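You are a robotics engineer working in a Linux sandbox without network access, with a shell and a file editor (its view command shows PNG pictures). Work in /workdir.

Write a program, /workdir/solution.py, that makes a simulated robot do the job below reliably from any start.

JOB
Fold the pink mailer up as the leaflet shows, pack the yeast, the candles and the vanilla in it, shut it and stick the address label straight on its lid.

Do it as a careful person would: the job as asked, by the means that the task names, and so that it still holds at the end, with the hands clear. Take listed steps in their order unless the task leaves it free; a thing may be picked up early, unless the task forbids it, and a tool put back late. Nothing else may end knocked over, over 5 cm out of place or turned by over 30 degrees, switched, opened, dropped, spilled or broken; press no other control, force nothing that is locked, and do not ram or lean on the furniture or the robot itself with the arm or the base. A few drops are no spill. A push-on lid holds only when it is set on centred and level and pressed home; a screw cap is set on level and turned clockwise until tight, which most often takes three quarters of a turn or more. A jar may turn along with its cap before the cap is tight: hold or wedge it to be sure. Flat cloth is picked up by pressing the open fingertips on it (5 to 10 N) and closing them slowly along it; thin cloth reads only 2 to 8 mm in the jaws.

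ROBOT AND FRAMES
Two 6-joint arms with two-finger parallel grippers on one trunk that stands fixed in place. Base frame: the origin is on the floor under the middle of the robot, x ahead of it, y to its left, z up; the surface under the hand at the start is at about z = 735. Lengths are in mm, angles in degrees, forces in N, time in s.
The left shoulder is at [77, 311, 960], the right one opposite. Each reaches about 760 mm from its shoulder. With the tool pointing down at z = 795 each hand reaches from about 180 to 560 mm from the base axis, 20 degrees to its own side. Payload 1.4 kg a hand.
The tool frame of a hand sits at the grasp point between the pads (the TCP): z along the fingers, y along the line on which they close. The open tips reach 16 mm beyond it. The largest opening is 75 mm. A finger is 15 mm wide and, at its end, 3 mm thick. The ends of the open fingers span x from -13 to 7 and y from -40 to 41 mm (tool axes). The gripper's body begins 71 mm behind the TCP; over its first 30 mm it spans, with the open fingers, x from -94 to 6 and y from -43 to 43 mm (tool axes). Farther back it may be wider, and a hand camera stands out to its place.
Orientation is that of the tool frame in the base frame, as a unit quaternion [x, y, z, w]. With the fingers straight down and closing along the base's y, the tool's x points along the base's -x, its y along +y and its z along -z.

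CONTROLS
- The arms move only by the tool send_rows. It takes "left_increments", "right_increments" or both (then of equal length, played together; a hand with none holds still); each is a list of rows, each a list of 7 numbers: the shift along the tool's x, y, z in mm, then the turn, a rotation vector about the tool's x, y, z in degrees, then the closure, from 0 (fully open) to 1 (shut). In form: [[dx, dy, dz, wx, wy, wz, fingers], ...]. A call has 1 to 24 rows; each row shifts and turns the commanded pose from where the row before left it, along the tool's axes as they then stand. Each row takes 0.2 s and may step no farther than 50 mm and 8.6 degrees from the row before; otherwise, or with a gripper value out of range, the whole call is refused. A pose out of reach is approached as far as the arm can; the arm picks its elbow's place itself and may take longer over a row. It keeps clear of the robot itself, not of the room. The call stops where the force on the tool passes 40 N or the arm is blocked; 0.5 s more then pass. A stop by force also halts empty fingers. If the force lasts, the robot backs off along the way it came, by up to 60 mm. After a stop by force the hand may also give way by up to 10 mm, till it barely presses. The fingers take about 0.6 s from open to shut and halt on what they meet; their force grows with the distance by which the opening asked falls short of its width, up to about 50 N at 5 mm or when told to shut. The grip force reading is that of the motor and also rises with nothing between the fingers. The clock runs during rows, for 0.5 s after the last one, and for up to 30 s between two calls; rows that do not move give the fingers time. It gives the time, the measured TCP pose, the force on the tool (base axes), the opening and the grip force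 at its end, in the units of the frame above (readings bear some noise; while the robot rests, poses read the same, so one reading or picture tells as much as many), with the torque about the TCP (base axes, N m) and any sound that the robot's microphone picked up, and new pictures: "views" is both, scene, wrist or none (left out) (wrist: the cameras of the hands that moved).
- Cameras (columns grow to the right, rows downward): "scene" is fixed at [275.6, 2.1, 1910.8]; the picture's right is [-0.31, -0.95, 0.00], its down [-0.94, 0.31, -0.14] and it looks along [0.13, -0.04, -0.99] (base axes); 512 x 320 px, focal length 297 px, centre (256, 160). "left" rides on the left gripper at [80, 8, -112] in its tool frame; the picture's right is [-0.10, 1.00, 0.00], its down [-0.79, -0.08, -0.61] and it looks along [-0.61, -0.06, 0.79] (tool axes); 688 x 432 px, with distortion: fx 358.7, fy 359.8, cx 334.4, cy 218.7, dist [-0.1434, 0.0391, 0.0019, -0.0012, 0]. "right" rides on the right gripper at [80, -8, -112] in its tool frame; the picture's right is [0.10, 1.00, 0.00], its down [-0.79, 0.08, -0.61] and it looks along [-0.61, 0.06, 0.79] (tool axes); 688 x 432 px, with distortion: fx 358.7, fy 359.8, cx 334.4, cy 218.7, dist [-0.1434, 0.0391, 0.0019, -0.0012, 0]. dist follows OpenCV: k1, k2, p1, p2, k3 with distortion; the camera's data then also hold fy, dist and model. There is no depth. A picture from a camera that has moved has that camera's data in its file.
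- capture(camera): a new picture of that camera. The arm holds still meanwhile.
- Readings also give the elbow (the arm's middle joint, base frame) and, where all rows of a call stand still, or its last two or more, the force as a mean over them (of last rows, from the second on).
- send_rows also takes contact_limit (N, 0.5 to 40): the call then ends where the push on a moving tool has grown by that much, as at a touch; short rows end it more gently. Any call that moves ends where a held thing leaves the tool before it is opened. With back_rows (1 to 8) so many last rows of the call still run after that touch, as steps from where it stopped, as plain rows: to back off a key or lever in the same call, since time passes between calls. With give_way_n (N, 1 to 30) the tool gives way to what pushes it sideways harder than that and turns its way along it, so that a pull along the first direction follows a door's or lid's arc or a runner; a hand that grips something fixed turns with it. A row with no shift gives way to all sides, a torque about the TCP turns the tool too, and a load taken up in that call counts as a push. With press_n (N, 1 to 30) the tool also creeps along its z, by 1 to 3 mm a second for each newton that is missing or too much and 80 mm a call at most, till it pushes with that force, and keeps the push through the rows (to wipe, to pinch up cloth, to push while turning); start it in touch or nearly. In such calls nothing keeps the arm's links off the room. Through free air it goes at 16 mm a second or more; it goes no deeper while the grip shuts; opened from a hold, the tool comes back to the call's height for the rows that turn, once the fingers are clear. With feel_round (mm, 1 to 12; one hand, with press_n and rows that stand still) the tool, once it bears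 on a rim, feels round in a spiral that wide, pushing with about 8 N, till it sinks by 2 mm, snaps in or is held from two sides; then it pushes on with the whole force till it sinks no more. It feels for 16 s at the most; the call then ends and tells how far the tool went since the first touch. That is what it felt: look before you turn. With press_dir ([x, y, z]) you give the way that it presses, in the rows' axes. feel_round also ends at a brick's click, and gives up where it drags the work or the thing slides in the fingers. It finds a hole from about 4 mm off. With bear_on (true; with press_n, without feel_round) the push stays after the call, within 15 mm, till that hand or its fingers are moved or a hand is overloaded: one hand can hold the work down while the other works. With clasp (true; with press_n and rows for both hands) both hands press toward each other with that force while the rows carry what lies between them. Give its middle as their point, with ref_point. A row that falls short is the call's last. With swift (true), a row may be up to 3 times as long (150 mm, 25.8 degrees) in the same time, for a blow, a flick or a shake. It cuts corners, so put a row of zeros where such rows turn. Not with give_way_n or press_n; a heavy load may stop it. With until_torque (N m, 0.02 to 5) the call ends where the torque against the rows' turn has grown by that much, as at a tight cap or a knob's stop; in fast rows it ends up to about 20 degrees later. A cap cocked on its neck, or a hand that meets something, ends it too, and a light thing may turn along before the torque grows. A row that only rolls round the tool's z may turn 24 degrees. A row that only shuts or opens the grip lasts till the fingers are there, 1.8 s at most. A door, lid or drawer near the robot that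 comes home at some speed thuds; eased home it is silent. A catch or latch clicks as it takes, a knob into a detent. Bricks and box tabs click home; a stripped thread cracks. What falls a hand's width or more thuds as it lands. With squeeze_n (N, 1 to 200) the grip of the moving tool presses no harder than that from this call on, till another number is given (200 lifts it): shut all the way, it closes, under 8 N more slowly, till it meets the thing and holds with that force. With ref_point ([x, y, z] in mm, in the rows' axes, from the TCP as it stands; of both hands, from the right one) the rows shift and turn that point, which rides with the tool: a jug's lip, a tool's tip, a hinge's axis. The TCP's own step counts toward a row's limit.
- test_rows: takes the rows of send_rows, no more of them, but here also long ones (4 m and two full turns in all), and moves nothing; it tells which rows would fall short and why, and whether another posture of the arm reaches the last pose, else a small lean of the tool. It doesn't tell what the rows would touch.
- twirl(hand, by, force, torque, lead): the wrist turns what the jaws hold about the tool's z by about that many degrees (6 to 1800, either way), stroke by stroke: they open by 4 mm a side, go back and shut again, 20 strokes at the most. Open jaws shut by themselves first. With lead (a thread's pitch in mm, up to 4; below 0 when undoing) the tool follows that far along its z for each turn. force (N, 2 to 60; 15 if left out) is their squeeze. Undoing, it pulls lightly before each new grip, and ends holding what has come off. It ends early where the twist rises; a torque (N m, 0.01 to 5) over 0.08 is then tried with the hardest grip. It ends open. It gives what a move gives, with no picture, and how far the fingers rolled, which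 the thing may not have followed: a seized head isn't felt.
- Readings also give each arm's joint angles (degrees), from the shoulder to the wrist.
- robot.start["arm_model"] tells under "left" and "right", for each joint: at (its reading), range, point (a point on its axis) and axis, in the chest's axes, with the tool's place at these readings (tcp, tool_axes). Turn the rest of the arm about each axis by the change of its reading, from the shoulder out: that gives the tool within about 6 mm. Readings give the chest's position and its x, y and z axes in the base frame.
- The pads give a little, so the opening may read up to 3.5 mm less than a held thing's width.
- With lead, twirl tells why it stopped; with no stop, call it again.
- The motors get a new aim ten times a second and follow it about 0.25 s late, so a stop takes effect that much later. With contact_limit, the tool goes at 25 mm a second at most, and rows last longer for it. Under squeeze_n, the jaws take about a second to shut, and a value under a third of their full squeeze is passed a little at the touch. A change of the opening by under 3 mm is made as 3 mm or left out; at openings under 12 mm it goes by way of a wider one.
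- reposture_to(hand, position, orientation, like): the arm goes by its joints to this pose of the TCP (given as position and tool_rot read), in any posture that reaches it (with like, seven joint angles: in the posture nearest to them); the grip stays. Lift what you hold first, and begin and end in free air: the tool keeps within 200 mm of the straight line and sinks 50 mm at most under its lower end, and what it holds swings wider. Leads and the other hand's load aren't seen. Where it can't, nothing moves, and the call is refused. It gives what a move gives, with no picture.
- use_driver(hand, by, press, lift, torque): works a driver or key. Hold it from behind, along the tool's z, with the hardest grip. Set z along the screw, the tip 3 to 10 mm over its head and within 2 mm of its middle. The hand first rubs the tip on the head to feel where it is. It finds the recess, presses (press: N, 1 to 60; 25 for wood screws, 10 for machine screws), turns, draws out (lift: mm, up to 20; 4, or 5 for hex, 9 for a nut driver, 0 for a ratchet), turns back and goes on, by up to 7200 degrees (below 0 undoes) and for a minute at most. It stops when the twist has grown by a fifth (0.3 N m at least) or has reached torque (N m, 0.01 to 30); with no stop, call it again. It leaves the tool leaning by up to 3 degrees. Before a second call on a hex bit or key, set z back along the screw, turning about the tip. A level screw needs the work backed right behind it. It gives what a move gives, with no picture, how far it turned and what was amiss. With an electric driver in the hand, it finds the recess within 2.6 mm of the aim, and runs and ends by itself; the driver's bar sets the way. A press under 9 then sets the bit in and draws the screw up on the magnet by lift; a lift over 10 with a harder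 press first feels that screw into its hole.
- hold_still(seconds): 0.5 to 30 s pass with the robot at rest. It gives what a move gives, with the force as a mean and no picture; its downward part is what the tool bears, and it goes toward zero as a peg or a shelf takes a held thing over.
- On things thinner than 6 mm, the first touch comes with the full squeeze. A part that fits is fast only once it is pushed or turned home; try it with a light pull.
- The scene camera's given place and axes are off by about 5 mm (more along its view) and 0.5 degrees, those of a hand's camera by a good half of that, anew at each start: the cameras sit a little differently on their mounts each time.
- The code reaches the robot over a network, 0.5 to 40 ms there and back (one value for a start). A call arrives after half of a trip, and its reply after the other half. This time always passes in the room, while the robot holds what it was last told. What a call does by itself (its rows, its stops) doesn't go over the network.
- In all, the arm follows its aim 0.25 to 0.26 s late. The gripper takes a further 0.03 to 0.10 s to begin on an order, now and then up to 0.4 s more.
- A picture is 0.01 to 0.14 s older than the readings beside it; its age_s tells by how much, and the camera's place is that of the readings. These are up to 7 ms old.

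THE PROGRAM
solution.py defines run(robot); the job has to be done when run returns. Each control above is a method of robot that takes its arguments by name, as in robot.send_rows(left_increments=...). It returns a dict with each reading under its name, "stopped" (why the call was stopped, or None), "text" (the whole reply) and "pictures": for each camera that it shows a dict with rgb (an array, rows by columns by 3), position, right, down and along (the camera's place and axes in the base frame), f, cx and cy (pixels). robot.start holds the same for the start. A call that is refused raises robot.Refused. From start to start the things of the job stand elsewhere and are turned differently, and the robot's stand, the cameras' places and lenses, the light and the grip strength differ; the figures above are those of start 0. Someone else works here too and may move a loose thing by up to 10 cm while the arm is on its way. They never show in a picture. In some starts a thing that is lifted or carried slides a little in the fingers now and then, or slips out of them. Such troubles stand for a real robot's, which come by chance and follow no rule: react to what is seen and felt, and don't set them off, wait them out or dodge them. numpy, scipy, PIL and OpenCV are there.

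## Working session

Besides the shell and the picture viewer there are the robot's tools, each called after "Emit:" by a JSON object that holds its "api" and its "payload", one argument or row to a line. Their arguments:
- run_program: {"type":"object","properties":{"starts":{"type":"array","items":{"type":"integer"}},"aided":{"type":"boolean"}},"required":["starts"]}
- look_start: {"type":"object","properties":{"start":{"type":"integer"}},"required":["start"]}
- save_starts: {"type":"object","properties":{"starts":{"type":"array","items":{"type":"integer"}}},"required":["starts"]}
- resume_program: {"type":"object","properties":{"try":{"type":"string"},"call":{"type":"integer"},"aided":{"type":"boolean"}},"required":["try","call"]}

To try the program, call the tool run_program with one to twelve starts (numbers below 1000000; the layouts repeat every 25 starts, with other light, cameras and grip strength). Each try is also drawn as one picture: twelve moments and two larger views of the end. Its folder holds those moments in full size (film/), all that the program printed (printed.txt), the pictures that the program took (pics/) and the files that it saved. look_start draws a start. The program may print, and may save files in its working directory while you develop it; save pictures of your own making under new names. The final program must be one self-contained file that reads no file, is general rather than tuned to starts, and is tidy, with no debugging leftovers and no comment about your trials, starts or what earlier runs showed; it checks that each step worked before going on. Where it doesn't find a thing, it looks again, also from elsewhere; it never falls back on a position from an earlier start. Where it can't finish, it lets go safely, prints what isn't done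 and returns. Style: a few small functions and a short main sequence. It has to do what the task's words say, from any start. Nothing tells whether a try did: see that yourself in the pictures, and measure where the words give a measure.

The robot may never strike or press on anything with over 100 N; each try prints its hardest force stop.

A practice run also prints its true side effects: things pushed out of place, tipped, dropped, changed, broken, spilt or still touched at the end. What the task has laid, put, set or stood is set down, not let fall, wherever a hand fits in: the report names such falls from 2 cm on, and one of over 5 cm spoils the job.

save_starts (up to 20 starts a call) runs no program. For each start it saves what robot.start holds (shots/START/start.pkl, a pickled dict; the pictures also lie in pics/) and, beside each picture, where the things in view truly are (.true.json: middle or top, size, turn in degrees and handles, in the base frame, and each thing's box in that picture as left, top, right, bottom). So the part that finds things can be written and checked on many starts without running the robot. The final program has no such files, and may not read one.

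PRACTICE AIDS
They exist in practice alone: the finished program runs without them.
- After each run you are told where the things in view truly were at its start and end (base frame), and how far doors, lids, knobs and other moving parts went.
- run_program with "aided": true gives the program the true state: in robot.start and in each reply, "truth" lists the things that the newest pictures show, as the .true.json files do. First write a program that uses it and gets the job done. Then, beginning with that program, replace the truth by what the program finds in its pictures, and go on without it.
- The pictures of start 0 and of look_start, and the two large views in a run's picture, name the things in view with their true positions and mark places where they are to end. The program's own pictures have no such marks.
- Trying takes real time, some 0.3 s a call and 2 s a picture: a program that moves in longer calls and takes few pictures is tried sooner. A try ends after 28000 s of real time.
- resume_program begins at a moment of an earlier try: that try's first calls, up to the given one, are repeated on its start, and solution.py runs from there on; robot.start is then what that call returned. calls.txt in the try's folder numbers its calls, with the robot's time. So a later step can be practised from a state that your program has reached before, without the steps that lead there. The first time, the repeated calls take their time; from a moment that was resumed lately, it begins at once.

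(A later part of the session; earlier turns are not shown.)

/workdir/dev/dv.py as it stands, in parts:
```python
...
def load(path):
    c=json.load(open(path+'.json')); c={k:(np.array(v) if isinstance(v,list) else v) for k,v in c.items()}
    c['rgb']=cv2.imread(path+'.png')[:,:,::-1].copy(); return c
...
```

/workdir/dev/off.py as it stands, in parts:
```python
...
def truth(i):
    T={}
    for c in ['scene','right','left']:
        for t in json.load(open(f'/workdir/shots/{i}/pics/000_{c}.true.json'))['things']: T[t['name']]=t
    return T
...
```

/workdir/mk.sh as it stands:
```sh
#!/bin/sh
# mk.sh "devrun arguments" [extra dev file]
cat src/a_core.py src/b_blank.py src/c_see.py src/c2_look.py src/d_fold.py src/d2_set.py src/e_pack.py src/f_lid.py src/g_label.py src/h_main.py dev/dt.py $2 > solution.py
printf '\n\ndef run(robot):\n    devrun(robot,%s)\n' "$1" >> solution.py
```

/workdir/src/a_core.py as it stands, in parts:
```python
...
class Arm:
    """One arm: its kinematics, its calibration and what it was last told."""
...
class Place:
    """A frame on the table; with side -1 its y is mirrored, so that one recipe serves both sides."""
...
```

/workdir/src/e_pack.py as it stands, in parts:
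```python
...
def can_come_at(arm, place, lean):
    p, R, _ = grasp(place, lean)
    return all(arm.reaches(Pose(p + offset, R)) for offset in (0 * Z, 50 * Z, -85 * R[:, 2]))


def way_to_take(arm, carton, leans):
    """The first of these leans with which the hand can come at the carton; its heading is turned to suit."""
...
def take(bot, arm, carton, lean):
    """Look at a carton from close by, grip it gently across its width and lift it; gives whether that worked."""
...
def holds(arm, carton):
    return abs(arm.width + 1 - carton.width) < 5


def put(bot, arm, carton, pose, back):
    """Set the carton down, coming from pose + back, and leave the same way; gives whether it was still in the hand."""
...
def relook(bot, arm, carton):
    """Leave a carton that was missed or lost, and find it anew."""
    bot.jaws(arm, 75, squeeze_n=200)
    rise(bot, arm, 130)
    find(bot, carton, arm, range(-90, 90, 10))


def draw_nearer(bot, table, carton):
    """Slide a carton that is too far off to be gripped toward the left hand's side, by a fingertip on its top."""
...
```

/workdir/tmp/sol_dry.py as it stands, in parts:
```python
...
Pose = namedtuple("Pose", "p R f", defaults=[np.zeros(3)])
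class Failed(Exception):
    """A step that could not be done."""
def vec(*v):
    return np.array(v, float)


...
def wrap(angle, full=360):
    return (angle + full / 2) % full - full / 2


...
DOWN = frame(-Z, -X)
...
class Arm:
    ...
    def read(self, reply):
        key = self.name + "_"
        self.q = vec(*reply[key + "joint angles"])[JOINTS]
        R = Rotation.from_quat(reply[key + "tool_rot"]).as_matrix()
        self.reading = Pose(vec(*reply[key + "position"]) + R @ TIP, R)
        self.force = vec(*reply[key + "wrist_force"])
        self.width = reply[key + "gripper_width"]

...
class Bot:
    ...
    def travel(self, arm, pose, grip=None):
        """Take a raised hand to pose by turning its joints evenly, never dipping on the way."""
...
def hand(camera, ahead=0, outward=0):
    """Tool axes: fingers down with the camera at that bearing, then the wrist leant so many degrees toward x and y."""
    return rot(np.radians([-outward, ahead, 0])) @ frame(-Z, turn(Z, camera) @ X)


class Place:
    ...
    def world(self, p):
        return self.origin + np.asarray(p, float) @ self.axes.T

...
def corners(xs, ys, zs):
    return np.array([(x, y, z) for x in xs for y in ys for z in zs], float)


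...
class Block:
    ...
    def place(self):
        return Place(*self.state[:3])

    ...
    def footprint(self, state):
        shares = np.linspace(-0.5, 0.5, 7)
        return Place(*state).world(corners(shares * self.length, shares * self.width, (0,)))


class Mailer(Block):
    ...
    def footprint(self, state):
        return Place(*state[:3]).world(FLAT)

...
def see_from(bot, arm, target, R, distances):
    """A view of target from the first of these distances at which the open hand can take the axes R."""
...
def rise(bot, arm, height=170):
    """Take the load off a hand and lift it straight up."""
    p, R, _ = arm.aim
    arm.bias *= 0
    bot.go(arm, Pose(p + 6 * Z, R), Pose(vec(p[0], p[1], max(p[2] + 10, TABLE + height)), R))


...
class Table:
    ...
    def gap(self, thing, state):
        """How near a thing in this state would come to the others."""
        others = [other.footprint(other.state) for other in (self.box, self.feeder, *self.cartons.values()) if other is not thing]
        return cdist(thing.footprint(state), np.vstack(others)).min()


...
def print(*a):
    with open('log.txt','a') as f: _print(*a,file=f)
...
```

```bash
cd /workdir; cat src/e_pack.py src/f_lid.py src/g_label.py src/h_main.py
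```

```text
def grasp(place, lean):
    """The hand's pose on a carton that lies at place."""
    return place((-5 * lean / 35, 0, 7), hand(180, -lean, 0))


def can_come_at(arm, place, lean):
    p, R, _ = grasp(place, lean)
    return all(arm.reaches(Pose(p + offset, R)) for offset in (0 * Z, 50 * Z, -85 * R[:, 2]))


def way_to_take(arm, carton, leans):
    """The first of these leans with which the hand can come at the carton; its heading is turned to suit."""
    for lean in leans:
        for heading in wrap(carton.state[2], 180) + vec(0, 180):
            if can_come_at(arm, Place(*carton.state[:2], heading), lean):
                carton.state[2] = heading
                return lean


def take(bot, arm, carton, lean):
    """Look at a carton from close by, grip it gently across its width and lift it; gives whether that worked."""
    before = carton.state
    view = see_from(bot, arm, carton.place.world(10 * Z), grasp(carton.place, lean).R, (260, 235))
    if not spot(view, carton, before[:2], 30, before[2] + np.arange(-20, 21, 10)):
        return False
    cart(bot, carton, 'seen')
    pose = grasp(carton.place, lean)
    arm.grip = 1 - (carton.width + 18) / 75
    try:
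        bot.land(arm, pose, 32 * Z)
    except Failed:
        return False
    bot.jaws(arm, 0, rows=6, squeeze_n=8)
    bot.go(arm, Pose(pose.p + 12 * Z, pose.R), step=6)
    cart(bot, carton, 'lifted')
    if holds(arm, carton):
        bot.go(arm, Pose(pose.p + 36 * Z, pose.R), step=12)
    return holds(arm, carton)


def holds(arm, carton):
    return abs(arm.width + 1 - carton.width) < 5


def put(bot, arm, carton, pose, back):
    """Set the carton down, coming from pose + back, and leave the same way; gives whether it was still in the hand."""
    for away in (back, 10 * unit(back)):
        bot.go(arm, Pose(pose.p + away, pose.R), step=20)
        arm.sync()
    bot.go(arm, pose, step=4)
    held = holds(arm, carton)
    bot.jaws(arm, carton.width + 6, squeeze_n=200)
    bot.go(arm, Pose(pose.p + 20 * unit(back), pose.R), step=8)
    bot.go(arm, Pose(pose.p + back, pose.R))
    cart(bot, carton, 'put')
    return held


def relook(bot, arm, carton):
    """Leave a carton that was missed or lost, and find it anew."""
    bot.jaws(arm, 75, squeeze_n=200)
    rise(bot, arm, 130)
    find(bot, carton, arm, range(-90, 90, 10))


def draw_nearer(bot, table, carton):
    """Slide a carton that is too far off to be gripped toward the left hand's side, by a fingertip on its top."""
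    toward = vec(*unit(vec(400, 280) - carton.state[:2]), 0)
    paths = [carton.state + np.outer((0, 25, 50, 75), turn(Z, off) @ toward) for off in (0, 25, -25, 50, -50)]
    path = max(paths, key=lambda path: min(20, *(table.gap(carton, state) for state in path[1:])))
    drag(bot, carton, {bot.left: carton.top * Z}, path, 5)
    find(bot, carton, bot.left, range(-90, 90, 10))


def set_aside(bot, table, carton):
    """See to it that a carton lies beside the folding place, in a way that lets the leaning hand take it."""
    arm, y = bot.left, table.station[1]
    for _ in range(7):
        if carton.footprint(carton.state)[:, 1].min() > y + 290 and way_to_take(arm, carton, (35,)):
            return
        spots = sorted(corners(table.edge + np.arange(65, 420, 10), y + vec(325, 350, 375, 400), (0,)), key=lambda state: state[0] + 3 * state[1])
        lean = way_to_take(arm, carton, (35, 20, 5, -10))
        if lean is None:
            draw_nearer(bot, table, carton)
            continue
        free = (state for state in spots if table.gap(carton, state) > 24)
        goal = next((state for state in free if can_come_at(arm, Place(*state - 15 * X), 35) and can_come_at(arm, Place(*state), lean)), None)
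        if goal is None:
            break
        pose = grasp(Place(*goal), lean)
        if take(bot, arm, carton, lean):
            bot.travel(arm, Pose(pose.p + 36 * Z, pose.R))
            if holds(arm, carton) and put(bot, arm, carton, pose, 36 * Z):
                carton.state = goal
                rise(bot, arm, 100)
                continue
        relook(bot, arm, carton)
    raise Failed(f"the {carton.colour} carton could not be moved aside")


def clear_station(bot, table):
    for carton in sorted(table.cartons.values(), key=lambda carton: -carton.state[1]):
        set_aside(bot, table, carton)
    withdraw(bot, bot.left)


def stow(bot, table, carton, y, tilt):
    """Put a carton into the box at y, with the hand leaning away from the side wall by tilt degrees."""
    arm, box, lean = bot.left, table.box.place, turn(X, tilt)
    edge = np.sign(tilt) * carton.width / 2 * Y
    pose = box(vec(3, y, CARD) - edge + lean @ (edge + 7 * Z), lean @ hand(180, -35, 0))
    back = 100 * box.axes @ lean @ Z
    low, high = (box((3, 215, z), hand(180, -35, 0)) for z in (45, 110))
    for _ in range(5):
        if not way_to_take(arm, carton, (35,)):
            set_aside(bot, table, carton)
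        if take(bot, arm, carton, 35):
            bot.travel(arm, low)
            if holds(arm, carton):
                bot.go(arm, high, Pose(pose.p + back, pose.R), step=25)
                held = holds(arm, carton) and put(bot, arm, carton, pose, back)
                bot.go(arm, high)
                if held:
                    return
        relook(bot, arm, carton)
    raise Failed(f"the {carton.colour} carton could not be put into the box")


def pack(bot, table):
    look(bot, table.box, *bot.arms)
    for name, y, tilt in (("yeast", 50, 23), ("candles", -54, -23), ("vanilla", -4, 0)):
        stow(bot, table, table.cartons[name], y, tilt)


UPRIGHT = {"back": 90}


def clamp(bot, arm, box):
    """Hold the box down by its front wall."""
    side, R, at = box.toward(arm), hand(90, 0, 48), vec(-61.5, 45, 46)
    arm.use()
    bot.travel(arm, side(at + 80 * Z, R), grip=0.4)
    bot.land(arm, side(at, R), 35 * Z)
    bot.jaws(arm, 0, rows=5, squeeze_n=40)
    bot.go(arm, side(at, R, -16 * Z), step=5)
    show(bot, arm, side, 'clamped')


def bend_flap(bot, arm, box):
    """Grip the tuck flap by its corner and turn it forward while the lid leans back."""
    side = box.toward(arm)

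    def at(flap, lid, out=0, pull=0):
        R, t = lift({**UPRIGHT, "lid": lid, "flap": flap}, "flap")
        along = turn(Z, 245) @ X
        return side(R @ (vec(286, 58, CARD / 2) - out * along) + t, R @ frame(along, -X), pull * turn(Y, -lid) @ X)

    arm.use()
    bot.travel(arm, at(0, 0, 70), grip=0.2)
    bot.land(arm, at(0, 0), at(0, 0, 25).p - at(0, 0).p)
    bot.jaws(arm, 0, rows=6, squeeze_n=25)
    show(bot, arm, side, 'gripped')
    for flap in (30, 60, 90, 110, 122):
        bot.follow(arm, at(flap, -0.36 * flap, pull=3))
        show(bot, arm, side, 'flap %d' % flap)
    bot.wait(3)
    arm.bias *= 0
    bot.go(arm, at(96, -24), step=8)
    bot.jaws(arm, 30, squeeze_n=200)
    bot.go(arm, at(96, -24, 60), step=15)
    show(bot, arm, side, 'flap left')


def fold_wing(bot, arm, box):
    """Push a wing round with one finger, then squeeze it toward the lid."""
    side = box.toward(arm)
    folds = {**UPRIGHT, "lid": -9}
    lid, t = lift(folds, "lid")

    def at(angle, opening, push=0, out=0):
        R, t = lift({**folds, ("wing", 1): angle}, ("wing", 1))
        tool = hand(258, np.interp(angle, (0, 110), (-8, 5)), 44)
        across = tool[:, 1] * np.sign(tool[0, 1])
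        return side(R @ vec(178, 130 + out, -3) + t + across * opening / 2, tool, push * R[:, 2])

    arm.use()
    bot.travel(arm, at(-22, 62, out=60), grip=1 - 62 / 75)
    arm.sync()
    for angle, push in ((-22, 0), (0, 1), (25, 3), (50, 3), (75, 3), (95, 3), (115, 3), (135, 3)):
        bot.follow(arm, at(angle, 62, push))
        show(bot, arm, side, 'wing %d' % angle, at(angle, 62, push))
    shut = side(lid @ vec(178, 40, 8) + t, hand(261, 6, 44))
    arm.bias *= 0.5
    bot.go(arm, shut, step=5, grip=1 - 15 / 75, squeeze_n=25)
    bot.wait(3)
    show(bot, arm, side, 'pinched')
    arm.bias *= 0
    bot.go(arm, at(110, 62), step=8, grip=1 - 62 / 75, squeeze_n=200)
    bot.go(arm, Pose(arm.aim.p + side.axes @ vec(0, 90, 20), arm.aim.R), step=15)
    show(bot, arm, side, 'wing left')


def shut_lid(bot, arm, box):
    """Straddle the lid's front edge, so that one finger tucks the flap in while the other brings the lid down."""
    side = box.toward(arm)

    def move(lid, tip, finger, opening, push):
        tool = turn(Y, np.interp(lid, (-8, 20, 64, 72, 90), (-4, 0, -28, -12, -8))) @ hand(90, 0, np.interp(lid, (0, 64), (45, 36)))
        across = tool[:, 1] * np.sign(tool[0, 1])
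        if opening is None:
            R, t = lift({**UPRIGHT, "lid": lid}, "lid")
            opening = (t - tip) @ R[:, 2] / (across @ R[:, 2])
        return side(tip - finger * across * opening / 2, tool, push), 1 - opening / 75

    def on_flap(lid, flap, opening=None):
        R, t = lift({**UPRIGHT, "lid": lid, "flap": flap}, "flap")
        push = (flap - 60) / 14 * R[:, 2] if opening else vec(np.interp(lid, (-2, 10, 45), (0, -1.5, 0)), 0, np.interp(lid, (20, 64), (-4, -2.5)))
        return move(lid, R @ vec(288, 25, 0) + t, -1, opening, push)

    def on_lid(lid, opening, push):
        R, t = lift({**UPRIGHT, "lid": lid}, "lid")
        return move(lid, R @ vec(208, 25, 0) + t, 1, opening, push * R[:, 2])

    def follow(*steps):
        for pose, grip in steps:
            bot.go(arm, pose, step=6, grip=grip, squeeze_n=15)
            show(bot, arm, side, 'w %.0f' % (75 - 75 * grip), pose)
            arm.sync()

    arm.use((4, 0, 0))
    (p, R, _), grip = on_flap(-8, 60, 62)
    bot.travel(arm, Pose(p + side.axes @ vec(0, 110, 25), R), grip)
    bot.go(arm, Pose(p + 25 * Z, R))
    arm.sync()
    follow(on_flap(-8, 60, 62), on_flap(-6, 88, 62), on_flap(-4, 108, 56))
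    follow(*[on_flap(lid, np.interp(lid, (22, 55), (110, 120))) for lid in (-2, 10, 22, 34, 45, 55, 64)])
    follow(on_lid(70, 62, 3), on_lid(78, 75, 4), on_lid(86, 75, 5))
    for push in (8, 16):
        bot.go(arm, on_lid(92, 75, push)[0], step=4)
        show(bot, arm, side, 'push %d' % push)
    bot.wait(5)
    rise(bot, arm)
    show(bot, arm, side, 'left')


PINCH = hand(90, -45, 0)


def swing_box(bot, arm, box):
    """Push the shut box round by one corner, to where the label hand can meet it square."""
    R = hand(90, -30, 25)
    side = box.toward(arm)
    arm.use()
    bot.travel(arm, side((-90, 82, 130), R), grip=1)
    bot.go(arm, side((-90, 82, 40), R))
    bot.go(arm, side((25, 82, 40), R), step=9)
    bot.go(arm, side((5, 82, 50), R))
    rise(bot, arm)


def peeled(place, length, height):
    """The hand's pose when that much of the label hangs free between the fingertips and a surface."""
    return place((-28 + 0.29 * length, 0, height + 0.71 * length), PINCH)


def take_label(bot, arm, label):
    """Pinch the label's free end and peel it off the feeder."""
    arm.use()
    p, R, _ = pose = peeled(label, 0, 75)
    back = label.axes @ vec(-30, 0, 0)
    bot.travel(arm, Pose(p + back + 70 * Z, R), grip=1 - 30 / 75)
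    bot.go(arm, Pose(p + back, R))
    arm.sync()
    bot.go(arm, pose, step=8)
    arm.sync()
    bot.go(arm, pose)
    lab(bot, arm, label, 'at')
    bot.jaws(arm, 0, rows=6, squeeze_n=30)
    lab(bot, arm, label, 'shut')
    for s in (25, 50, 75, 110):
        bot.go(arm, peeled(label, s, 75), step=5)
        lab(bot, arm, label, 'peel %d' % s)


def stick_label(bot, arm, helper, spot):
    """Lay the label on the lid from its far end, have the helper pin it there, and draw the fingers off it."""
    bot.travel(arm, peeled(spot, 105, 72))
    arm.sync()
    bot.follow(arm, peeled(spot, 82, 72))
    for s in (60, 40, 18):
        bot.go(arm, peeled(spot, s, 72), step=5)
        lab(bot, arm, spot, 'lay %d' % s)
    R = hand(170, -5, 35)
    helper.use()
    bot.travel(helper, spot((28, 0, 150), R), grip=1)
    bot.land(helper, spot((28, 0, 90), R))
    bot.go(helper, spot((28, 0, 72), R), spot((28, 0, 72), R, -8 * Z), step=5)
    lab(bot, helper, spot, 'pinned')
    bot.jaws(arm, 20, squeeze_n=200)
    lab(bot, arm, spot, 'open')
    p, R, _ = arm.aim
    for back in (12, 25, 50):
        bot.go(arm, Pose(p + spot.axes @ vec(-back, 0, back * 0.3), R), step=5)
        lab(bot, arm, spot, 'back %d' % back)
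    rise(bot, arm)
    lab(bot, arm, spot, 'off')


def dab(bot, arm, spot):
    """Press the label down along its length with closed fingers."""
    R = hand(170, -5, 35)
    arm.bias *= 0
    for x in (36, 18, 7, -4, -15, -26, -37):
        top = vec(x, 0, 72)
        bot.go(arm, Pose(arm.pose.p + 8 * Z, arm.aim.R), spot(top + 8 * Z, R), spot(top, R), spot(top, R, -9 * Z), step=5)
        lab(bot, arm, spot, 'dab %d' % x)
    rise(bot, arm)


def recalibrate(bot, table):
    calibrate(bot, table.box)


def break_creases(bot, table):
    """Bend up the inner walls and the back wall far enough for a finger to get under them."""
    box = table.box
    for arm in bot.arms:
        print('held', crease(bot, arm, box.place, (0, 174), (0, 1), 67, hand(180, -15, 0), 42, 20))
        box["inner", arm.side] = 21
        look(bot, box, *bot.arms)
    print('held', crease(bot, bot.right, box.place, (61.5, 114), (1, 0), 65.5, hand(90, 0, 0), 52, 20))
    box["back"] = 21
    look(bot, box, *bot.arms)


def lift_back(bot, table):
    """Raise the back wall and lid part way, which leaves room to push the mailer on from the robot."""
    box, (left, right) = table.box, bot.arms
    hold(bot, left, box.place, (5, 10, CARD), hand(90, -20, 15))
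    print('stroke', stroke(bot, right, box.place, "back", {}, 10, 90, 40 * Y))
    bot.wait(2)
    relax(bot, right, box.place, "back", {}, 90, vec(0, 60, 20))
    box["back"] = 43
    lookout(bot, right, box)
    goal = vec(408 + np.mean([arm.cal[6] for arm in bot.arms]), *box.state[1:3])
    slide(bot, [left], np.linspace(box.state[:3], goal, 4))
    box.state[:3] = goal
    rise(bot, left)
    look(bot, box, *bot.arms)


def raise_front(bot, table):
    box, (left, right) = table.box, bot.arms
    print('held', crease(bot, right, box.place, (-61.5, 60), (-1, 0), 69, hand(90, 0, 18), 41, 20))
    box["front"] = 20
    look(bot, box, *bot.arms)
    hold(bot, left, box.place, (32, 30, CARD), hand(90, 0, 35))
    print('stroke', stroke(bot, right, box.place, "front", {}, 12, 150, -20 * X))
    bot.wait(5)
    relax(bot, right, box.place, "front", {}, 150, vec(-15, 0, 20))
    box["front"], box["front ear", 1], box["front ear", -1] = 87, -14, -14
    for arm in (right, left):
        rise(bot, arm)
    look(bot, box, *bot.arms)


def raise_back(bot, table):
    box, (left, right) = table.box, bot.arms
    hold(bot, left, box.place, (-5, 150, CARD), hand(180, 0, 40))
    print('stroke', stroke(bot, right, box.place, "back", {}, 30, 136, 40 * Y))
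    bot.wait(5)
    relax(bot, right, box.place, "back", {}, 136, vec(0, 60, 20))
    box["back"] = 76
    rise(bot, left)
    look(bot, box, *bot.arms)


def turn_back_ears(bot, table):
    box = table.box
    for arm, holder in (bot.arms, bot.arms[::-1]):
        hold(bot, holder, box.place, (0, 22, CARD), hand(90, 0, 30), height=170)
        print('stroke', stroke(bot, arm, box.place, "back ear", {"back": 69}, -15, 157, vec(5, 45, 35)))
        bot.wait(4)
        relax(bot, arm, box.place, "back ear", {"back": 69}, 157, vec(0, 30, 40))
        box["back"], box["back ear", arm.side] = 66, 89
        for each in (arm, holder):
            rise(bot, each)
        look(bot, box, *bot.arms)


def locked(box, side):
    for name in ("front", "back", ("front ear", side), ("back ear", side), ("outer", side), ("top", side), ("inner", side)):
        box[name] = 90


def left_side(bot, table):
    box, (left, right) = table.box, bot.arms
    anchor(bot, right, box.place, 66)
    box["back"] = 87
    turn_ear(bot, left, box.place)
    box["front ear", 1] = 90
    look(bot, box, left)
    fold_side(bot, left, box.place)
    locked(box, 1)
    left.sync()


def right_side(bot, table):
    box, (left, right) = table.box, bot.arms
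    let_go(bot, right)
    look(bot, box, right)
    turn_ear(bot, right, box.place)
    box["front ear", -1] = 90
    look(bot, box, right)
    fold_side(bot, right, box.place)
    locked(box, -1)
    for arm in (right, left):
        let_go(bot, arm)


def fold_flap(bot, table):
    box, (left, right) = table.box, bot.arms
    look(bot, box, *bot.arms)
    clamp(bot, right, box.place)
    bend_flap(bot, left, box.place)
    box["flap"], box["lid"] = 66, -9
    bot.go(left, Pose(left.aim.p + 90 * Y, left.aim.R))


def fold_wings(bot, table):
    box, (left, right) = table.box, bot.arms
    look(bot, box, left)
    fold_wing(bot, left, box.place)
    box["wing", 1] = 92
    let_go(bot, right, 45, 50)
    look(bot, box, *bot.arms)
    clamp(bot, left, box.place)
    fold_wing(bot, right, box.place)
    box["wing", -1] = 92
    let_go(bot, left, 45, 50)
    look(bot, box, *bot.arms)


def shut(bot, table):
    box = table.box
    shut_lid(bot, bot.right, box.place)
    box["lid"], box["flap"] = 91, 88
    look(bot, box, *bot.arms)


def swing(bot, table):
    box = table.box
    swing_box(bot, bot.right, box.place)
    box.state[:3] += (52, 18, 23)
    look(bot, box, *bot.arms)


def label_box(bot, table):
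    box, label, (left, right) = table.box, table.label, bot.arms
    view = see_from(bot, right, label.place.world(75 * Z), label.place(Z, PINCH).R, (250,))
    print('label', spot(view, label, label.state[:2], 110, range(-60, 61, 10)))
    cart(bot, label, 'label')
    take_label(bot, right, label.place)
    place = Place(*box.place.world(-20 * Y)[:2], box.state[2])
    stick_label(bot, right, left, place)
    lookout(bot, right, box)
    dab(bot, left, place)
    look(bot, box, *bot.arms)


STEPS = (survey, clear_station, bring_to_station, recalibrate, break_creases, lift_back, raise_front, raise_back, turn_back_ears,
         left_side, right_side, pack, fold_flap, fold_wings, shut, swing, label_box)
```

```bash
cd /workdir; cat dev/dt.py dev/dry2.py dev/off.py; cat pics.sh last.sh
```

```text
np.set_printoptions(precision=1, suppress=True, linewidth=200)
import pickle,time,traceback,glob
LONG={'front':'front wall','back':'back wall','lid':'lid','flap':'tuck flap'}; ABBR={'front':'F','back':'B','lid':'lid','flap':'flap'}
for s_,w_ in((1,'left'),(-1,'right')):
    for k_,l_,a_ in(('front ear','front ear','e%sF'),('back ear','back ear','e%sB'),('wing','lid wing','w%s'),('outer','outer wall','%so'),('top','wall top','%st'),('inner','inner wall','%si')):
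        LONG[k_,s_]=w_+' '+l_; ABBR[k_,s_]=a_%w_[0].upper()
SHORT={'pink mailer '+LONG[k]:ABBR[k] for k in LONG}
D=dict(calls=0,T={},age={},off=(np.zeros(2),np.zeros(2),0.),truth=False,looks=0,table=None,verbose=True)
_print=print
def print(*a):
    with open('log.txt','a') as f: _print(*a,file=f)
def ang(n):
    t=D['T'].get('pink mailer '+LONG[n]); return t['now'] if t else 0.
def toworld(x,y,h):
    a,b,d=D['off']; return np.r_[b+(turn(Z,d)@vec(x-a[0],y-a[1],0))[:2],wrap(h+d)]
def truebox(raw=False):
    T,A=D['T'],D['age']; l,r='pink mailer left wall top','pink mailer right wall top'
    if A.get('pink mailer',-1)>=min(A.get(l,-1),A.get(r,-1)): t=T['pink mailer']; v=(*t['centre'][:2],t['yaw']+90)
    else: l,r=vec(*T[l]['pivot']),vec(*T[r]['pivot']); v=(*(l+r)[:2]/2,math.degrees(math.atan2(r[0]-l[0],l[1]-r[1])))
    return vec(*v) if raw else toworld(*v)
def tr(b):
    o=[]; done=all(ang((k,s))>80 for k in('top',) for s in(1,-1))
    for t in b.last.get('truth') or []:
        if 'now' in t and abs(t['now'])>1.9 and not(done and 86<t['now']<94 and ('wall' in t['name'] or 'ear' in t['name'])): o.append('%s=%.0f'%(SHORT.get(t['name'],t['name']),t['now']))
    return ' '.join(['M%.0f,%.0f y%.0f t%s'%(*truebox(),D['T'].get('pink mailer',{}).get('tilt'))]+sorted(o)) if D['T'] else ''
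def show(b,arm,F,tag='',aim=None):
    i=lambda v:','.join('%.0f'%x for x in v)
    print('  #%d'%D['calls'],tag,arm.name[0],'tip',i(F.local(arm.pose.p)),'err',i(F.local(arm.pose.p)-F.local((aim or arm.aim).p)),'F',i(F.axes.T@arm.force),'w',arm.width,tr(b))
def tab(b,arm,tag):
    if not D['T']: return
    a,t,i=[ang((k,arm.side)) for k in('outer','top','inner')]
    r=np.radians(np.cumsum([a,t,i])); y=98.5+np.cos(r)@[69,7,68.5]; z=np.sin(r)@[69,7,68.5]
    print('  #%d'%D['calls'],tag,'w',arm.width,'F',arm.force,'at',Place(*truebox()).toward(arm).local(arm.pose.p),a,t,i,'tab %.1f %.1f'%(y,z),'clicks',b.clicks)
NAMES={'yellow':'yeast','blue':'candles','green':'vanilla','white':'address label'}
def cart(b,c,tag):
    t=D['T'].get(NAMES[c.colour])
    if not t: return
    w=toworld(*t['centre'][:2],t['yaw']+90); M=Place(*truebox())
    print('  #%d'%D['calls'],tag,t['name'],'est',c.state,'off',c.state[:2]-w[:2],'%.1f'%wrap(c.state[2]-w[2],180),'z',t['centre'][2],'tilt',t['tilt'],'w',b.left.width,'inbox',M.local(vec(*w[:2],0))[:2],'%.0f'%wrap(w[2]-M.heading,180))
def lab(b,arm,P,tag):
    t=D['T'].get('address label')
    if not t: return
    w=toworld(*t['centre'][:2],t['yaw']+90)
    print('  #%d'%D['calls'],tag,'tip',P.local(arm.pose.p),'F',arm.force,'w',arm.width,P.local(vec(*w[:2],t['centre'][2])),'yaw %.1f'%wrap(w[2]-P.heading),'tilt',t['tilt'],t['foot_top_z'])
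KEEP=('q_aim','push','bias','lag','grip','point','cal','sent','q','reading','width','force')
def armstate(a): return {k:(tuple(v) if isinstance(v,Pose) else v if np.isscalar(v) else v.copy()) for k in KEEP for v in[getattr(a,k)]}
def setarm(a,d): a.__dict__.update({k:Pose(*v) if isinstance(v,tuple) else v for k,v in d.items()})
def things(t): return [t.box,t.label,t.feeder,*t.cartons.values()]
SEEN=[]
_see,_look,_adjust=see,look,adjust
def see(b,arm=None):
    v=_see(b,arm); p=dict(D['cap']['pictures'][arm.name if arm else 'scene']); p['rgb']=cv2.imencode('.png',np.asarray(p['rgb']))[1]
    SEEN.append((p,[armstate(a) for a in b.arms],arm.name if arm else None)); return v
def adjust(arm,views,box):
    s=_adjust(arm,views,box); print('cal',arm.name,len(views),'%.2f'%s,arm.cal)
    if D['T']: t=truebox(True); D['off']=(t[:2],box.state[:2].copy(),wrap(box.state[2]-t[2]))
    return s
def look(b,box,*arms,**k):
    SEEN.clear(); before=box.state.copy(); t0=time.time(); err=None
    try: _look(b,box,*arms,**k)
    except Failed as e: err=e
    D['looks']+=1; true=np.r_[truebox(),[ang(n) for n in box.FOLDS]] if D['T'] else None
    pickle.dump((SEEN,before,true,D['step']),open('look%02d.pkl'%D['looks'],'wb'))
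    if D['T']:
        d=wrap(box.state-true)
        print('#%d look%d'%(D['calls'],D['looks']),box.state[:3],'off',d[:3],' '.join('%s=%.0f%s'%(ABBR[n],t,'(%+.0f)'%e if abs(e)>2.5 else '') for n,t,e in zip(box.FOLDS,true[3:],d[3:]) if abs(t)>1.9 or abs(e)>2.5),err or '')
        if D['truth'] and D['step'] not in('survey','clear_station','bring_to_station','recalibrate'): box.state=true; err=None
    else: print('#%d look%d'%(D['calls'],D['looks']),box.state,err or '')
    if err: raise err
    return box.place
def devrun(robot,resume=None,stop=None,truth=False,steps=None):
    class Shim: pass
    steps=steps or STEPS; s=Shim(); table=Table(); first=0; points={}
    if resume:
        run_=glob.glob('/workdir/runs/%s*'%resume)[0]; s.start=pickle.load(open(run_+'/start.pkl','rb')); points=pickle.load(open(run_+'/points.pkl','rb'))
        name=min(points,key=lambda k:(round(abs(points[k]['t']-robot.start['time_s']),1),-points[k]['i'])); P=points[name]; print('resume',name,P['t'],robot.start['time_s'])
        first=[f.__name__ for f in steps].index(name); points={k:v for k,v in points.items() if v['i']<P['i']}
    else: s.start=robot.start
    pickle.dump(dict(s.start),open('start.pkl','wb')); b=Bot(s); note=b.note
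    def rec(r):
        note(r)
        for t in r.get('truth') or []: D['T'][t['name']]=t; D['age'][t['name']]=D['calls']
        for l in r['text'].split('\n'):
            if l and not l.startswith(('left','right','time_s','chest','truth','stops so','picture','scene')): print('  #%d TEXT'%D['calls'],l[:200])
    b.note=rec; rec({**robot.start,'text':''})
    if resume:
        for a,d in zip(b.arms,P['arms']): setarm(a,d)
        for t,v in zip(things(table),P['things']): t.state=v
        table.edge,table.station=P['table']; D.update(P['D'])
    class Count:
        Refused=getattr(robot,'Refused',Exception)
        def capture(s,camera):
            D['calls']+=1; D['cap']=r=robot.capture(camera=camera)
            for t in r.get('truth') or []: D['T'][t['name']]=t; D['age'][t['name']]=D['calls']
            return r
        def __getattr__(s,n):
            D['calls']+=1; return getattr(robot,n)
    b.robot=Count(); D['truth']=truth; D['bot']=b; D['table']=table
    for i,step in list(enumerate(steps))[first:]:
        D['step']=n=step.__name__
        points[n]=dict(i=i,t=b.last['time_s'],arms=[armstate(a) for a in b.arms],things=[t.state.copy() for t in things(table)],table=(table.edge,table.station),D=pickle.loads(pickle.dumps({k:D[k] for k in('calls','T','age','off','looks')})))
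        pickle.dump(points,open('points.pkl','wb')); print('== %s  resume call %d  t=%.0f'%(n,D['calls']+1,b.last['time_s']))
        if n==stop: break
        try: step(b,table)
        except Failed as e:
            print('FAILED',n,'#%d'%D['calls'],e,[f.name for f in traceback.extract_tb(e.__traceback__)][1:],tr(b)); _print('FAILED',n,e); return
        if n=='survey':
            print('edge',table.edge,'station',table.station)
            for c in things(table)[3:]+[table.label]: cart(b,c,'found')
    print('END t=%.0f'%b.last['time_s'],tr(b))
"""whole-sequence dry run without vision: python3 dev/dry2.py LAYOUT.. (env DX,DY,DH shift the box at each look)"""
import sys,pickle,os,json,numpy as np
os.makedirs('/workdir/tmp/dry',exist_ok=True); os.chdir('/workdir/tmp/dry')
geo={}; exec(open('/workdir/dev/geo.py').read(),geo)
KNOWN=[('raise_front','hands'),('label_box','feeder'),('raise_front','r keepout')]*('ALL' not in os.environ)
def one(s):
    open('log.txt','w').close()
    G={}; exec(compile(open('/workdir/tmp/sol_dry.py').read(),'solution.py','exec'),G); D=G['D']; vec=G['vec']
    st=pickle.load(open('/workdir/shots/%d/start.pkl'%s,'rb')); st.pop('truth',None); T={}
    for c in ['scene','right','left']:
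        for t in json.load(open(f'/workdir/shots/{s}/pics/000_{c}.true.json'))['things']: T[t['name']]=t
    arms=[G['Arm'](n,st) for n in('left','right')]; v0=G['View'](st['pictures']['scene'],arms); warn={}
    def flag(k,v):
        f=sys._getframe(); names=[]
        while f: names.append(f.f_code.co_name); f=f.f_back
        who=[n for n in names if n not in('flag','send','play','go','travel','send_rows','land','follow','jaws','<listcomp>','<dictcomp>','check','command','see_from','<lambda>')][0]
        k=(D['step'],who,k); warn[k]=min(v,warn.get(k,1e9))
    class Fake:
        t=0; start=st
        def step(s,dt):
            s.t+=dt; b=D['bot']; r=dict(time_s=s.t,stopped=None,text='heard: click' if D['step'].endswith('side') and np.linalg.norm(b.left.push+b.right.push)>29 else '',pictures={})
            for a in b.arms:
                q=a.q_aim; p,R=a.chain(q)[:2]; k=a.name+'_'
                r.update({k+'joint angles':list(np.insert(q,2,0)),k+'tool_rot':G['Rotation'].from_matrix(R).as_quat(),k+'position':p-R@G['TIP'],k+'wrist_force':[0,0,0],k+'gripper_width':round(max(2.5,75*(1-a.grip)),1)})
            return r
        def send_rows(s,**k): return s.step(.5+.2*len(k.get('left_increments') or k['right_increments']))
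        def hold_still(s,seconds): return s.step(seconds)
    pics=[0]
    def see(b,arm=None): pics[0]+=1; return v0
    def search(view,th,*a):
        if not th.state.any(): t=T[G['NAMES'].get(th.colour,'pink mailer')]; th.state=np.r_[*t['centre'][:2],G['wrap'](t['yaw']+90),th.state[3:]]
        return 1
    def look(b,box,*arms,**k):
        for a in arms:
            if not G['lookout'](b,a,box): flag('no lookout '+a.name,0)
        pics[0]+=1
        if D['step'] in('recalibrate','lift_back') and not D.get(D['step']): D[D['step']]=1; box.state[:3]+=[float(os.environ.get(k,0)) for k in('DX','DY','DH')]*np.array([1,*[D['step']=='recalibrate']*2])
        return box.place
    G.update(see=see,search=search,look=look,refine=lambda *a,**k:1,adjust=lambda a,v,b:(G['print']('views',len(v)),1)[1],holds=lambda *a:True)
    cmd=G['Arm'].command; last={}
    def command(a,pose):
        out=cmd(a,pose); q=a.q_aim; m=np.minimum(q-a.limits[:,0],a.limits[:,1]-q)
        if m.min()<5: flag('%s J%d'%(a.name[0],m.argmin()),m.min())
        w=round(75*(1-a.grip)/5)*5; P=geo['handpts'](G['Pose'](out.p+out.R@G['TIP'],out.R),w,a.side); near=P[abs(P[:,1])<300,0]
        if len(near) and near.min()<162: flag(a.name[0]+' keepout',near.min())
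        p,R,_=a.true_pose(q); P=np.vstack([geo['handpts'](G['Pose'](p,R),w,a.side),geo['armpts'](a,q)]); last[a.side]=P[::3]; tb=D['table']
        if len(last)==2:
            d=G['cdist'](*last.values()).min()
            if d<20: flag('hands',d)
        if tb.feeder.state.any():
            L=tb.feeder.place.local(P); d=np.linalg.norm(np.maximum(abs(L-[0,0,37.5])-[59,60,37.5],0),axis=1).min()
            if d<10: flag('feeder',d)
        d=(tb.edge+495+(P[:,2]-735)*.55-P[:,0]).min()
        if tb.edge and d<20: flag('leaflet',d)
        if sys._getframe(3).f_code.co_name=='travel' or sys._getframe(2).f_code.co_name=='travel':
            if tb.box.state.any():
                L=tb.box.place.local(P); F=dict(zip(tb.box.FOLDS,tb.box.state[3:]))
                if (abs(L[:,1])<280).any():
                    d={n:geo['pdist'](L,F,n).min() for n in G['PANELS']}; n=min(d,key=d.get)
                    if d[n]<14: flag('%s %s'%(a.name[0],n),d[n])
        return out
    G['Arm'].command=command; G['_print']=lambda *a,**k:print(*a,**k) if k else None
    f=Fake(); G['run'](f); log=open('log.txt').read().split('\n')
    print('##',s,'t=%.0f calls %d pics %d'%(f.t,D['calls'],pics[0]),*[l for l in log if l.startswith(('edge','FAILED'))],'views',*[l[6:] for l in log if l.startswith('views')])
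    print('  ','; '.join('%s/%s %s %.0f'%(*k,v) for k,v in warn.items() if (k[0],k[2]) not in KNOWN),flush=True)
for s in sys.argv[1:]: one(int(s))
import sys,pickle,time,json
for f in 'a_core b_blank c_see c2_look'.split(): exec(compile(open(f'/workdir/src/{f}.py').read(),f,'exec'))
np.set_printoptions(precision=1,suppress=True,linewidth=200)
def truth(i):
    T={}
    for c in ['scene','right','left']:
        for t in json.load(open(f'/workdir/shots/{i}/pics/000_{c}.true.json'))['things']: T[t['name']]=t
    return T
def wrap(a,m=360): return (a+m/2)%m-m/2
#!/bin/sh
# pics.sh NAME.. : pictures of the newest run (or RUN=dir) whose names start so -> tmp/a.png
python3 - "${RUN:-$(./last.sh)}" "$@" <<'P'
import glob,cv2,numpy as np,sys
f=[g for n in sys.argv[2:] for g in sorted(glob.glob(sys.argv[1]+'/pics/'+n+'*.png'))]; print([x.split('/')[-1] for x in f])
I=[cv2.resize(cv2.imread(x),(688,432)) for x in f]
if len(I)%2: I.append(I[0]*0)
cv2.imwrite('tmp/a.png',np.vstack([np.hstack(I[i:i+2]) for i in range(0,len(I),2)]))
P
#!/bin/bash
ls -dt /workdir/runs/*/ | head -1
```

```bash
cd /workdir; cat > tmp/lay.py <<'E'
exec(open('dev/off.py').read())
for i in map(int,sys.argv[1:]):
    T=truth(i)
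    print(i,' '.join('%s(%.0f,%.0f,%.0f)'%(n[:5],*T[n]['centre'][:2],wrap(T[n]['yaw']+90,180 if n!='pink mailer' else 360)) for n in ['pink mailer','yeast','candles','vanilla','address label'] if n in T))
E
python3 tmp/lay.py $(seq 0 24); sh mk.sh "stop='bring_to_station'"; cp solution.py tmp/sol_dry.py; python3 dev/dry2.py 6 11 12 14 20
```

```text
0 pink (450,-136,38) yeast(465,204,81) candl(534,195,-88) vanil(336,235,88) addre(385,-446,-35)
1 pink (391,-69,7) yeast(578,170,9) candl(449,262,-79) vanil(396,413,0) addre(490,-453,10)
2 pink (309,-169,13) yeast(358,117,24) candl(503,75,26) vanil(468,225,-39) addre(524,-518,-24)
3 pink (382,5,-23) yeast(298,354,73) candl(481,305,83) vanil(388,366,77) addre(472,-430,21)
4 pink (399,-134,-9) yeast(363,223,-89) candl(603,79,68) vanil(546,172,-9) addre(614,-447,17)
5 pink (363,-24,-10) yeast(548,262,-77) candl(566,140,-7) vanil(385,369,80) addre(566,-453,-10)
6 pink (383,-192,7) yeast(295,108,57) candl(421,176,0) vanil(507,62,52) addre(539,-505,-5)
7 pink (452,-126,-23) yeast(469,168,-88) candl(558,294,9) vanil(409,275,24) addre(447,-478,-4)
8 pink (411,-176,12) yeast(304,128,8) candl(416,163,22) vanil(461,253,76) addre(552,-428,-12)
9 pink (382,-182,14) yeast(300,159,60) candl(451,85,-32) vanil(473,313,32) addre(469,-546,21)
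10 pink (457,-227,118) yeast(320,173,-51) candl(419,194,-89) vanil(576,197,64) addre(385,-492,-28)
11 pink (397,-89,-26) yeast(420,229,80) candl(587,216,-22) vanil(386,410,-9) addre(536,-382,-7)
12 pink (447,-50,-151) yeast(507,299,-76) candl(430,240,82) vanil(379,360,25) addre(318,-480,-14)
13 pink (372,-216,27) yeast(324,123,88) candl(503,85,50) vanil(411,217,51) addre(526,-568,-4)
14 pink (420,-182,-12) yeast(336,168,-83) candl(621,150,73) vanil(368,313,-8) addre(408,-504,18)
15 pink (435,-192,-19) yeast(372,35,32) candl(534,110,5) vanil(481,240,10) addre(518,-521,2)
16 pink (423,-97,24) yeast(325,271,58) candl(470,403,48) vanil(480,281,26) addre(447,-411,-36)
17 pink (386,-38,-1) yeast(507,184,50) candl(479,285,-8) vanil(474,392,12) addre(432,-404,-8)
18 pink (317,-53,-7) yeast(418,411,66) candl(462,224,16) vanil(319,394,31) addre(466,-380,10)
19 pink (394,-218,-4) yeast(445,95,-12) candl(570,93,17) vanil(394,261,80) addre(608,-491,22)
20 pink (342,-192,-22) yeast(298,50,-46) candl(451,266,-46) vanil(283,217,-66) addre(473,-581,-2)
21 pink (421,-56,-8) yeast(366,287,-21) candl(562,166,-78) vanil(502,378,73) addre(392,-428,22)
22 pink (303,-134,-14) yeast(331,208,64) candl(554,47,50) vanil(438,194,-75) addre(448,-524,-22)
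23 pink (410,-183,-14) yeast(331,130,-65) candl(594,62,-48) vanil(476,150,17) addre(566,-504,20)
24 pink (341,-194,-7) yeast(484,104,-43) candl(503,339,-43) vanil(477,223,47) addre(464,-554,37)
## 6 t=102 calls 78 pics 33 edge 244 station [372. -70.   0.] FAILED clear_station #78 the yellow carton could not be moved aside ['clear_station', 'set_aside']  views 7 10
   
## 11 t=92 calls 69 pics 35 edge 244 station [372.  25.   0.] FAILED clear_station #69 the yellow carton could not be moved aside ['clear_station', 'set_aside']  views 9 11
   
## 12 t=91 calls 67 pics 34 edge 192 station [352. -70.   0.] FAILED clear_station #67 the blue carton could not be moved aside ['clear_station', 'set_aside']  views 9 10
   
## 14 t=143 calls 104 pics 36 edge 236 station [372. -70.   0.] FAILED clear_station #104 the blue carton could not be moved aside ['clear_station', 'set_aside']  views 8 11
   survey/withdraw r J3 3
## 20 t=105 calls 78 pics 33 edge 200 station [360. -70.   0.] FAILED clear_station #78 the yellow carton could not be moved aside ['clear_station', 'set_aside']  views 7 10
   
```

```bash
cd /workdir; cat > tmp/reach.py <<'E'
exec(open('dev/off.py').read())
exec(open('src/e_pack.py').read())
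st=pickle.load(open('shots/0/start.pkl','rb')); arm=Arm('left',st)
print('   '+' '.join('%4d'%x for x in range(230,660,30)))
for y in range(560,20,-40):
    print(y,' '.join(''.join(c if can_come_at(arm,Place(x,y,0),l) else '.' for c,l in zip('ABCD',(35,20,5,-10))) for x in range(230,660,30)))
E
python3 tmp/reach.py
```

```text
    230  260  290  320  350  380  410  440  470  500  530  560  590  620  650
560 .... ...D ..CD ..CD .BCD .BCD ABC. ABC. ABC. AB.. AB.. AB.. A... A... ....
520 .... ...D ..CD ..CD .BCD ABCD ABC. ABC. ABC. ABC. AB.. AB.. A... A... A...
480 .... ...D ..CD ..CD .BCD ABCD ABCD ABC. ABC. ABC. ABC. AB.. AB.. A... A...
440 .... ...D ..CD ..CD .BCD ABCD ABCD ABC. ABC. ABC. ABC. AB.. AB.. A... A...
400 .... ...D ..CD ..CD .BCD ABCD ABCD ABCD ABC. ABC. ABC. AB.. AB.. AB.. A...
360 .... ...D ..CD ..CD .BCD ABCD ABCD ABCD ABC. ABC. ABC. ABC. AB.. AB.. A...
320 .... ...D ..CD ..CD .BCD ABCD ABCD ABCD ABC. ABC. ABC. ABC. AB.. AB.. A...
280 .... ...D ..CD ..CD .BCD ABCD ABCD ABCD ABC. ABC. ABC. ABC. AB.. AB.. A...
240 .... ...D ..CD ..CD .BCD ABCD ABCD ABCD ABC. ABC. ABC. ABC. AB.. AB.. A...
200 .... ...D ..CD ..CD .BCD ABCD ABCD ABCD ABC. ABC. ABC. AB.. AB.. AB.. A...
160 .... ...D ..CD ..CD .BCD ABCD ABCD ABC. ABC. ABC. ABC. AB.. AB.. A... A...
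120 .... ...D ..CD ..CD .BCD ABCD ABCD ABC. ABC. ABC. ABC. AB.. AB.. A... A...
80 .... ...D ..CD ..CD .BCD ABCD ABC. ABC. ABC. ABC. AB.. AB.. A... A... A...
40 .... ...D ..CD ..CD .BCD .BCD ABC. ABC. ABC. AB.. AB.. AB.. A... A... ....
```

```bash
cd /workdir; python3 - <<'E'
import re
s=open('src/e_pack.py').read()
a=s.index('def set_aside'); b=s.index('def clear_station')
s=s[:a]+'''def free_spot(arm, table, carton, lean):
    """Where beside the folding place a hand with this lean can put a carton, to take it next with as much lean as may be."""
    spots = corners(table.edge + np.arange(65, 430, 10), table.station[1] + vec(325, 350, 375, 400), (0,))
    spots = [state for state in sorted(spots, key=lambda state: state[0] + 3 * state[1]) if table.gap(carton, state) > 24]
    for next_lean in LEANS[:max(1, LEANS.index(lean))]:
        for state in spots:
            if can_come_at(arm, Place(*state - 15 * X), next_lean) and can_come_at(arm, Place(*state), lean):
                return state
    raise Failed(f"there is no room to move the {carton.colour} carton aside")


def set_aside(bot, table, carton):
    """See to it that a carton lies beside the folding place, in a way that lets the fully leaning hand take it."""
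    arm = bot.left
    for _ in range(8):
        lean = way_to_take(arm, carton)
        if lean == LEANS[0] and carton.footprint(carton.state)[:, 1].min() > table.station[1] + 290:
            return
        if lean is None:
            draw_nearer(bot, table, carton)
            continue
        goal = free_spot(arm, table, carton, lean)
        pose = grasp(Place(*goal), lean)
        if take(bot, arm, carton, lean):
            bot.travel(arm, Pose(pose.p + 36 * Z, pose.R))
            if holds(arm, carton) and put(bot, arm, carton, pose, 36 * Z):
                carton.state = goal
                rise(bot, arm, 100)
                continue
        relook(bot, arm, carton)
    raise Failed(f"the {carton.colour} carton could not be moved aside")


'''+s[b:]
s=s.replace('''def way_to_take(arm, carton, leans):
    """The first of these leans with which the hand can come at the carton; its heading is turned to suit."""
    for lean in leans:''','''def way_to_take(arm, carton):
    """The greatest lean with which the hand can come at the carton; its heading is turned to suit."""
    for lean in LEANS:''')
s=s.replace('''        if not way_to_take(arm, carton, (35,)):''','''        if way_to_take(arm, carton) != LEANS[0]:''')
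s=s.replace('''

def grasp(place, lean):''','''

LEANS = (35, 20, 5, -10)  # of the hand on a carton; only with the first does it clear the upright lid


def grasp(place, lean):''',1)
s=s.replace("        goal = free_spot(arm, table, carton, lean)\n","        goal = free_spot(arm, table, carton, lean)\n        print('move', carton.colour, carton.state, lean, goal)\n")
open('src/e_pack.py','w').write(s)
E
sh mk.sh "stop='bring_to_station'"; cp solution.py tmp/sol_dry.py; for i in 6 11 12 14 20; do python3 dev/dry2.py $i; grep '^move' tmp/dry/log.txt; done
```

```text
## 6 t=105 calls 81 pics 34 edge 244 station [372. -70.   0.] FAILED clear_station #81 the yellow carton could not be moved aside ['clear_station', 'set_aside']  views 7 10
   
move blue [421. 176.   0.] 35 [399. 255.   0.]
move yellow [295. 108. 237.] 35 [509. 255.   0.]
move yellow [295. 108. 237.] 35 [509. 255.   0.]
move yellow [295. 108. 237.] 35 [509. 255.   0.]
move yellow [295. 108. 237.] 35 [509. 255.   0.]
move yellow [295. 108. 237.] 35 [509. 255.   0.]
move yellow [295. 108. 237.] 35 [509. 255.   0.]
move yellow [295. 108. 237.] 35 [509. 255.   0.]
move yellow [295. 108. 237.] 35 [509. 255.   0.]
## 11 t=95 calls 72 pics 36 edge 244 station [372.  25.   0.] FAILED clear_station #72 the yellow carton could not be moved aside ['clear_station', 'set_aside']  views 9 11
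   
move yellow [420. 229. 260.] 35 [479. 350.   0.]
move yellow [420. 229. 260.] 35 [479. 350.   0.]
move yellow [420. 229. 260.] 35 [479. 350.   0.]
move yellow [420. 229. 260.] 35 [479. 350.   0.]
move yellow [420. 229. 260.] 35 [479. 350.   0.]
move yellow [420. 229. 260.] 35 [479. 350.   0.]
move yellow [420. 229. 260.] 35 [479. 350.   0.]
move yellow [420. 229. 260.] 35 [479. 350.   0.]
## 12 t=93 calls 70 pics 35 edge 192 station [352. -70.   0.] FAILED clear_station #70 the blue carton could not be moved aside ['clear_station', 'set_aside']  views 9 10
   
move blue [430. 240. 262.] 35 [397. 255.   0.]
move blue [430. 240. 262.] 35 [397. 255.   0.]
move blue [430. 240. 262.] 35 [397. 255.   0.]
move blue [430. 240. 262.] 35 [397. 255.   0.]
move blue [430. 240. 262.] 35 [397. 255.   0.]
move blue [430. 240. 262.] 35 [397. 255.   0.]
move blue [430. 240. 262.] 35 [397. 255.   0.]
move blue [430. 240. 262.] 35 [397. 255.   0.]
## 14 t=145 calls 107 pics 37 edge 236 station [372. -70.   0.] FAILED clear_station #107 the blue carton could not be moved aside ['clear_station', 'set_aside']  views 8 11
   survey/withdraw r J3 3
move green [368. 313.  -8.] 20 [401. 255.   0.]
move yellow [336. 168. -83.] 35 [501. 255.   0.]
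move blue [546.3 157.1  73. ] 20 [611. 255.   0.]
move blue [546.3 157.1  73. ] 20 [611. 255.   0.]
move blue [546.3 157.1  73. ] 20 [611. 255.   0.]
move blue [546.3 157.1  73. ] 20 [611. 255.   0.]
move blue [546.3 157.1  73. ] 20 [611. 255.   0.]
move blue [546.3 157.1  73. ] 20 [611. 255.   0.]
move blue [546.3 157.1  73. ] 20 [611. 255.   0.]
## 20 t=107 calls 81 pics 34 edge 200 station [360. -70.   0.] FAILED clear_station #81 the yellow carton could not be moved aside ['clear_station', 'set_aside']  views 7 10
   
move green [283. 217. -66.] 35 [555. 255.   0.]
move yellow [298.  50. -46.] 20 [515. 330.   0.]
move yellow [298.  50. -46.] 20 [515. 330.   0.]
move yellow [298.  50. -46.] 20 [515. 330.   0.]
move yellow [298.  50. -46.] 20 [515. 330.   0.]
move yellow [298.  50. -46.] 20 [515. 330.   0.]
move yellow [298.  50. -46.] 20 [515. 330.   0.]
move yellow [298.  50. -46.] 20 [515. 330.   0.]
move yellow [298.  50. -46.] 20 [515. 330.   0.]
```

```bash
cd /workdir; python3 - <<'E'
s=open('src/e_pack.py').read()
s=s.replace('''    view = see_from(bot, arm, carton.place.world(10 * Z), grasp(carton.place, lean).R, (260, 235))
''','''    postures = [grasp(carton.place, other).R for other in sorted(LEANS, key=lambda other: abs(other - lean))]
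    views = (see_from(bot, arm, carton.place.world(10 * Z), R, (260, 235)) for R in postures + [hand(180, -29, 0), DOWN])
    view = next(filter(None, views), None)
''')
open('src/e_pack.py','w').write(s)
E
sh mk.sh "stop='bring_to_station'"; cp solution.py tmp/sol_dry.py; for i in 6 11 12 14 20; do python3 dev/dry2.py $i; grep '^move' tmp/dry/log.txt; done
```

```text
## 6 t=123 calls 86 pics 28 edge 244 station [372. -70.   0.] views 7 10
   
move blue [421. 176.   0.] 35 [399. 255.   0.]
move yellow [295. 108. 237.] 35 [509. 255.   0.]
move green [507.  62.  52.] 35 [609. 255.   0.]
## 11 t=111 calls 77 pics 30 edge 244 station [372.  25.   0.] views 9 11
   
move yellow [420. 229. 260.] 35 [479. 350.   0.]
move blue [587. 216. -22.] 35 [589. 350.   0.]
## 12 t=96 calls 61 pics 28 edge 192 station [352. -70.   0.] views 9 10
   
move blue [430. 240. 262.] 35 [397. 255.   0.]
## 14 t=150 calls 101 pics 31 edge 236 station [372. -70.   0.] views 8 11
   survey/withdraw r J3 3
move green [368. 313.  -8.] 20 [401. 255.   0.]
move yellow [336. 168. -83.] 35 [501. 255.   0.]
move blue [546.3 157.1  73. ] 20 [611. 255.   0.]
## 20 t=103 calls 72 pics 27 edge 200 station [360. -70.   0.] views 7 10
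   
move green [283. 217. -66.] 35 [555. 255.   0.]
move yellow [298.  50. -46.] 20 [515. 330.   0.]
```

```bash
cd /workdir; sh mk.sh "truth=True,stop='break_creases'"
```

```text
(no output)
```

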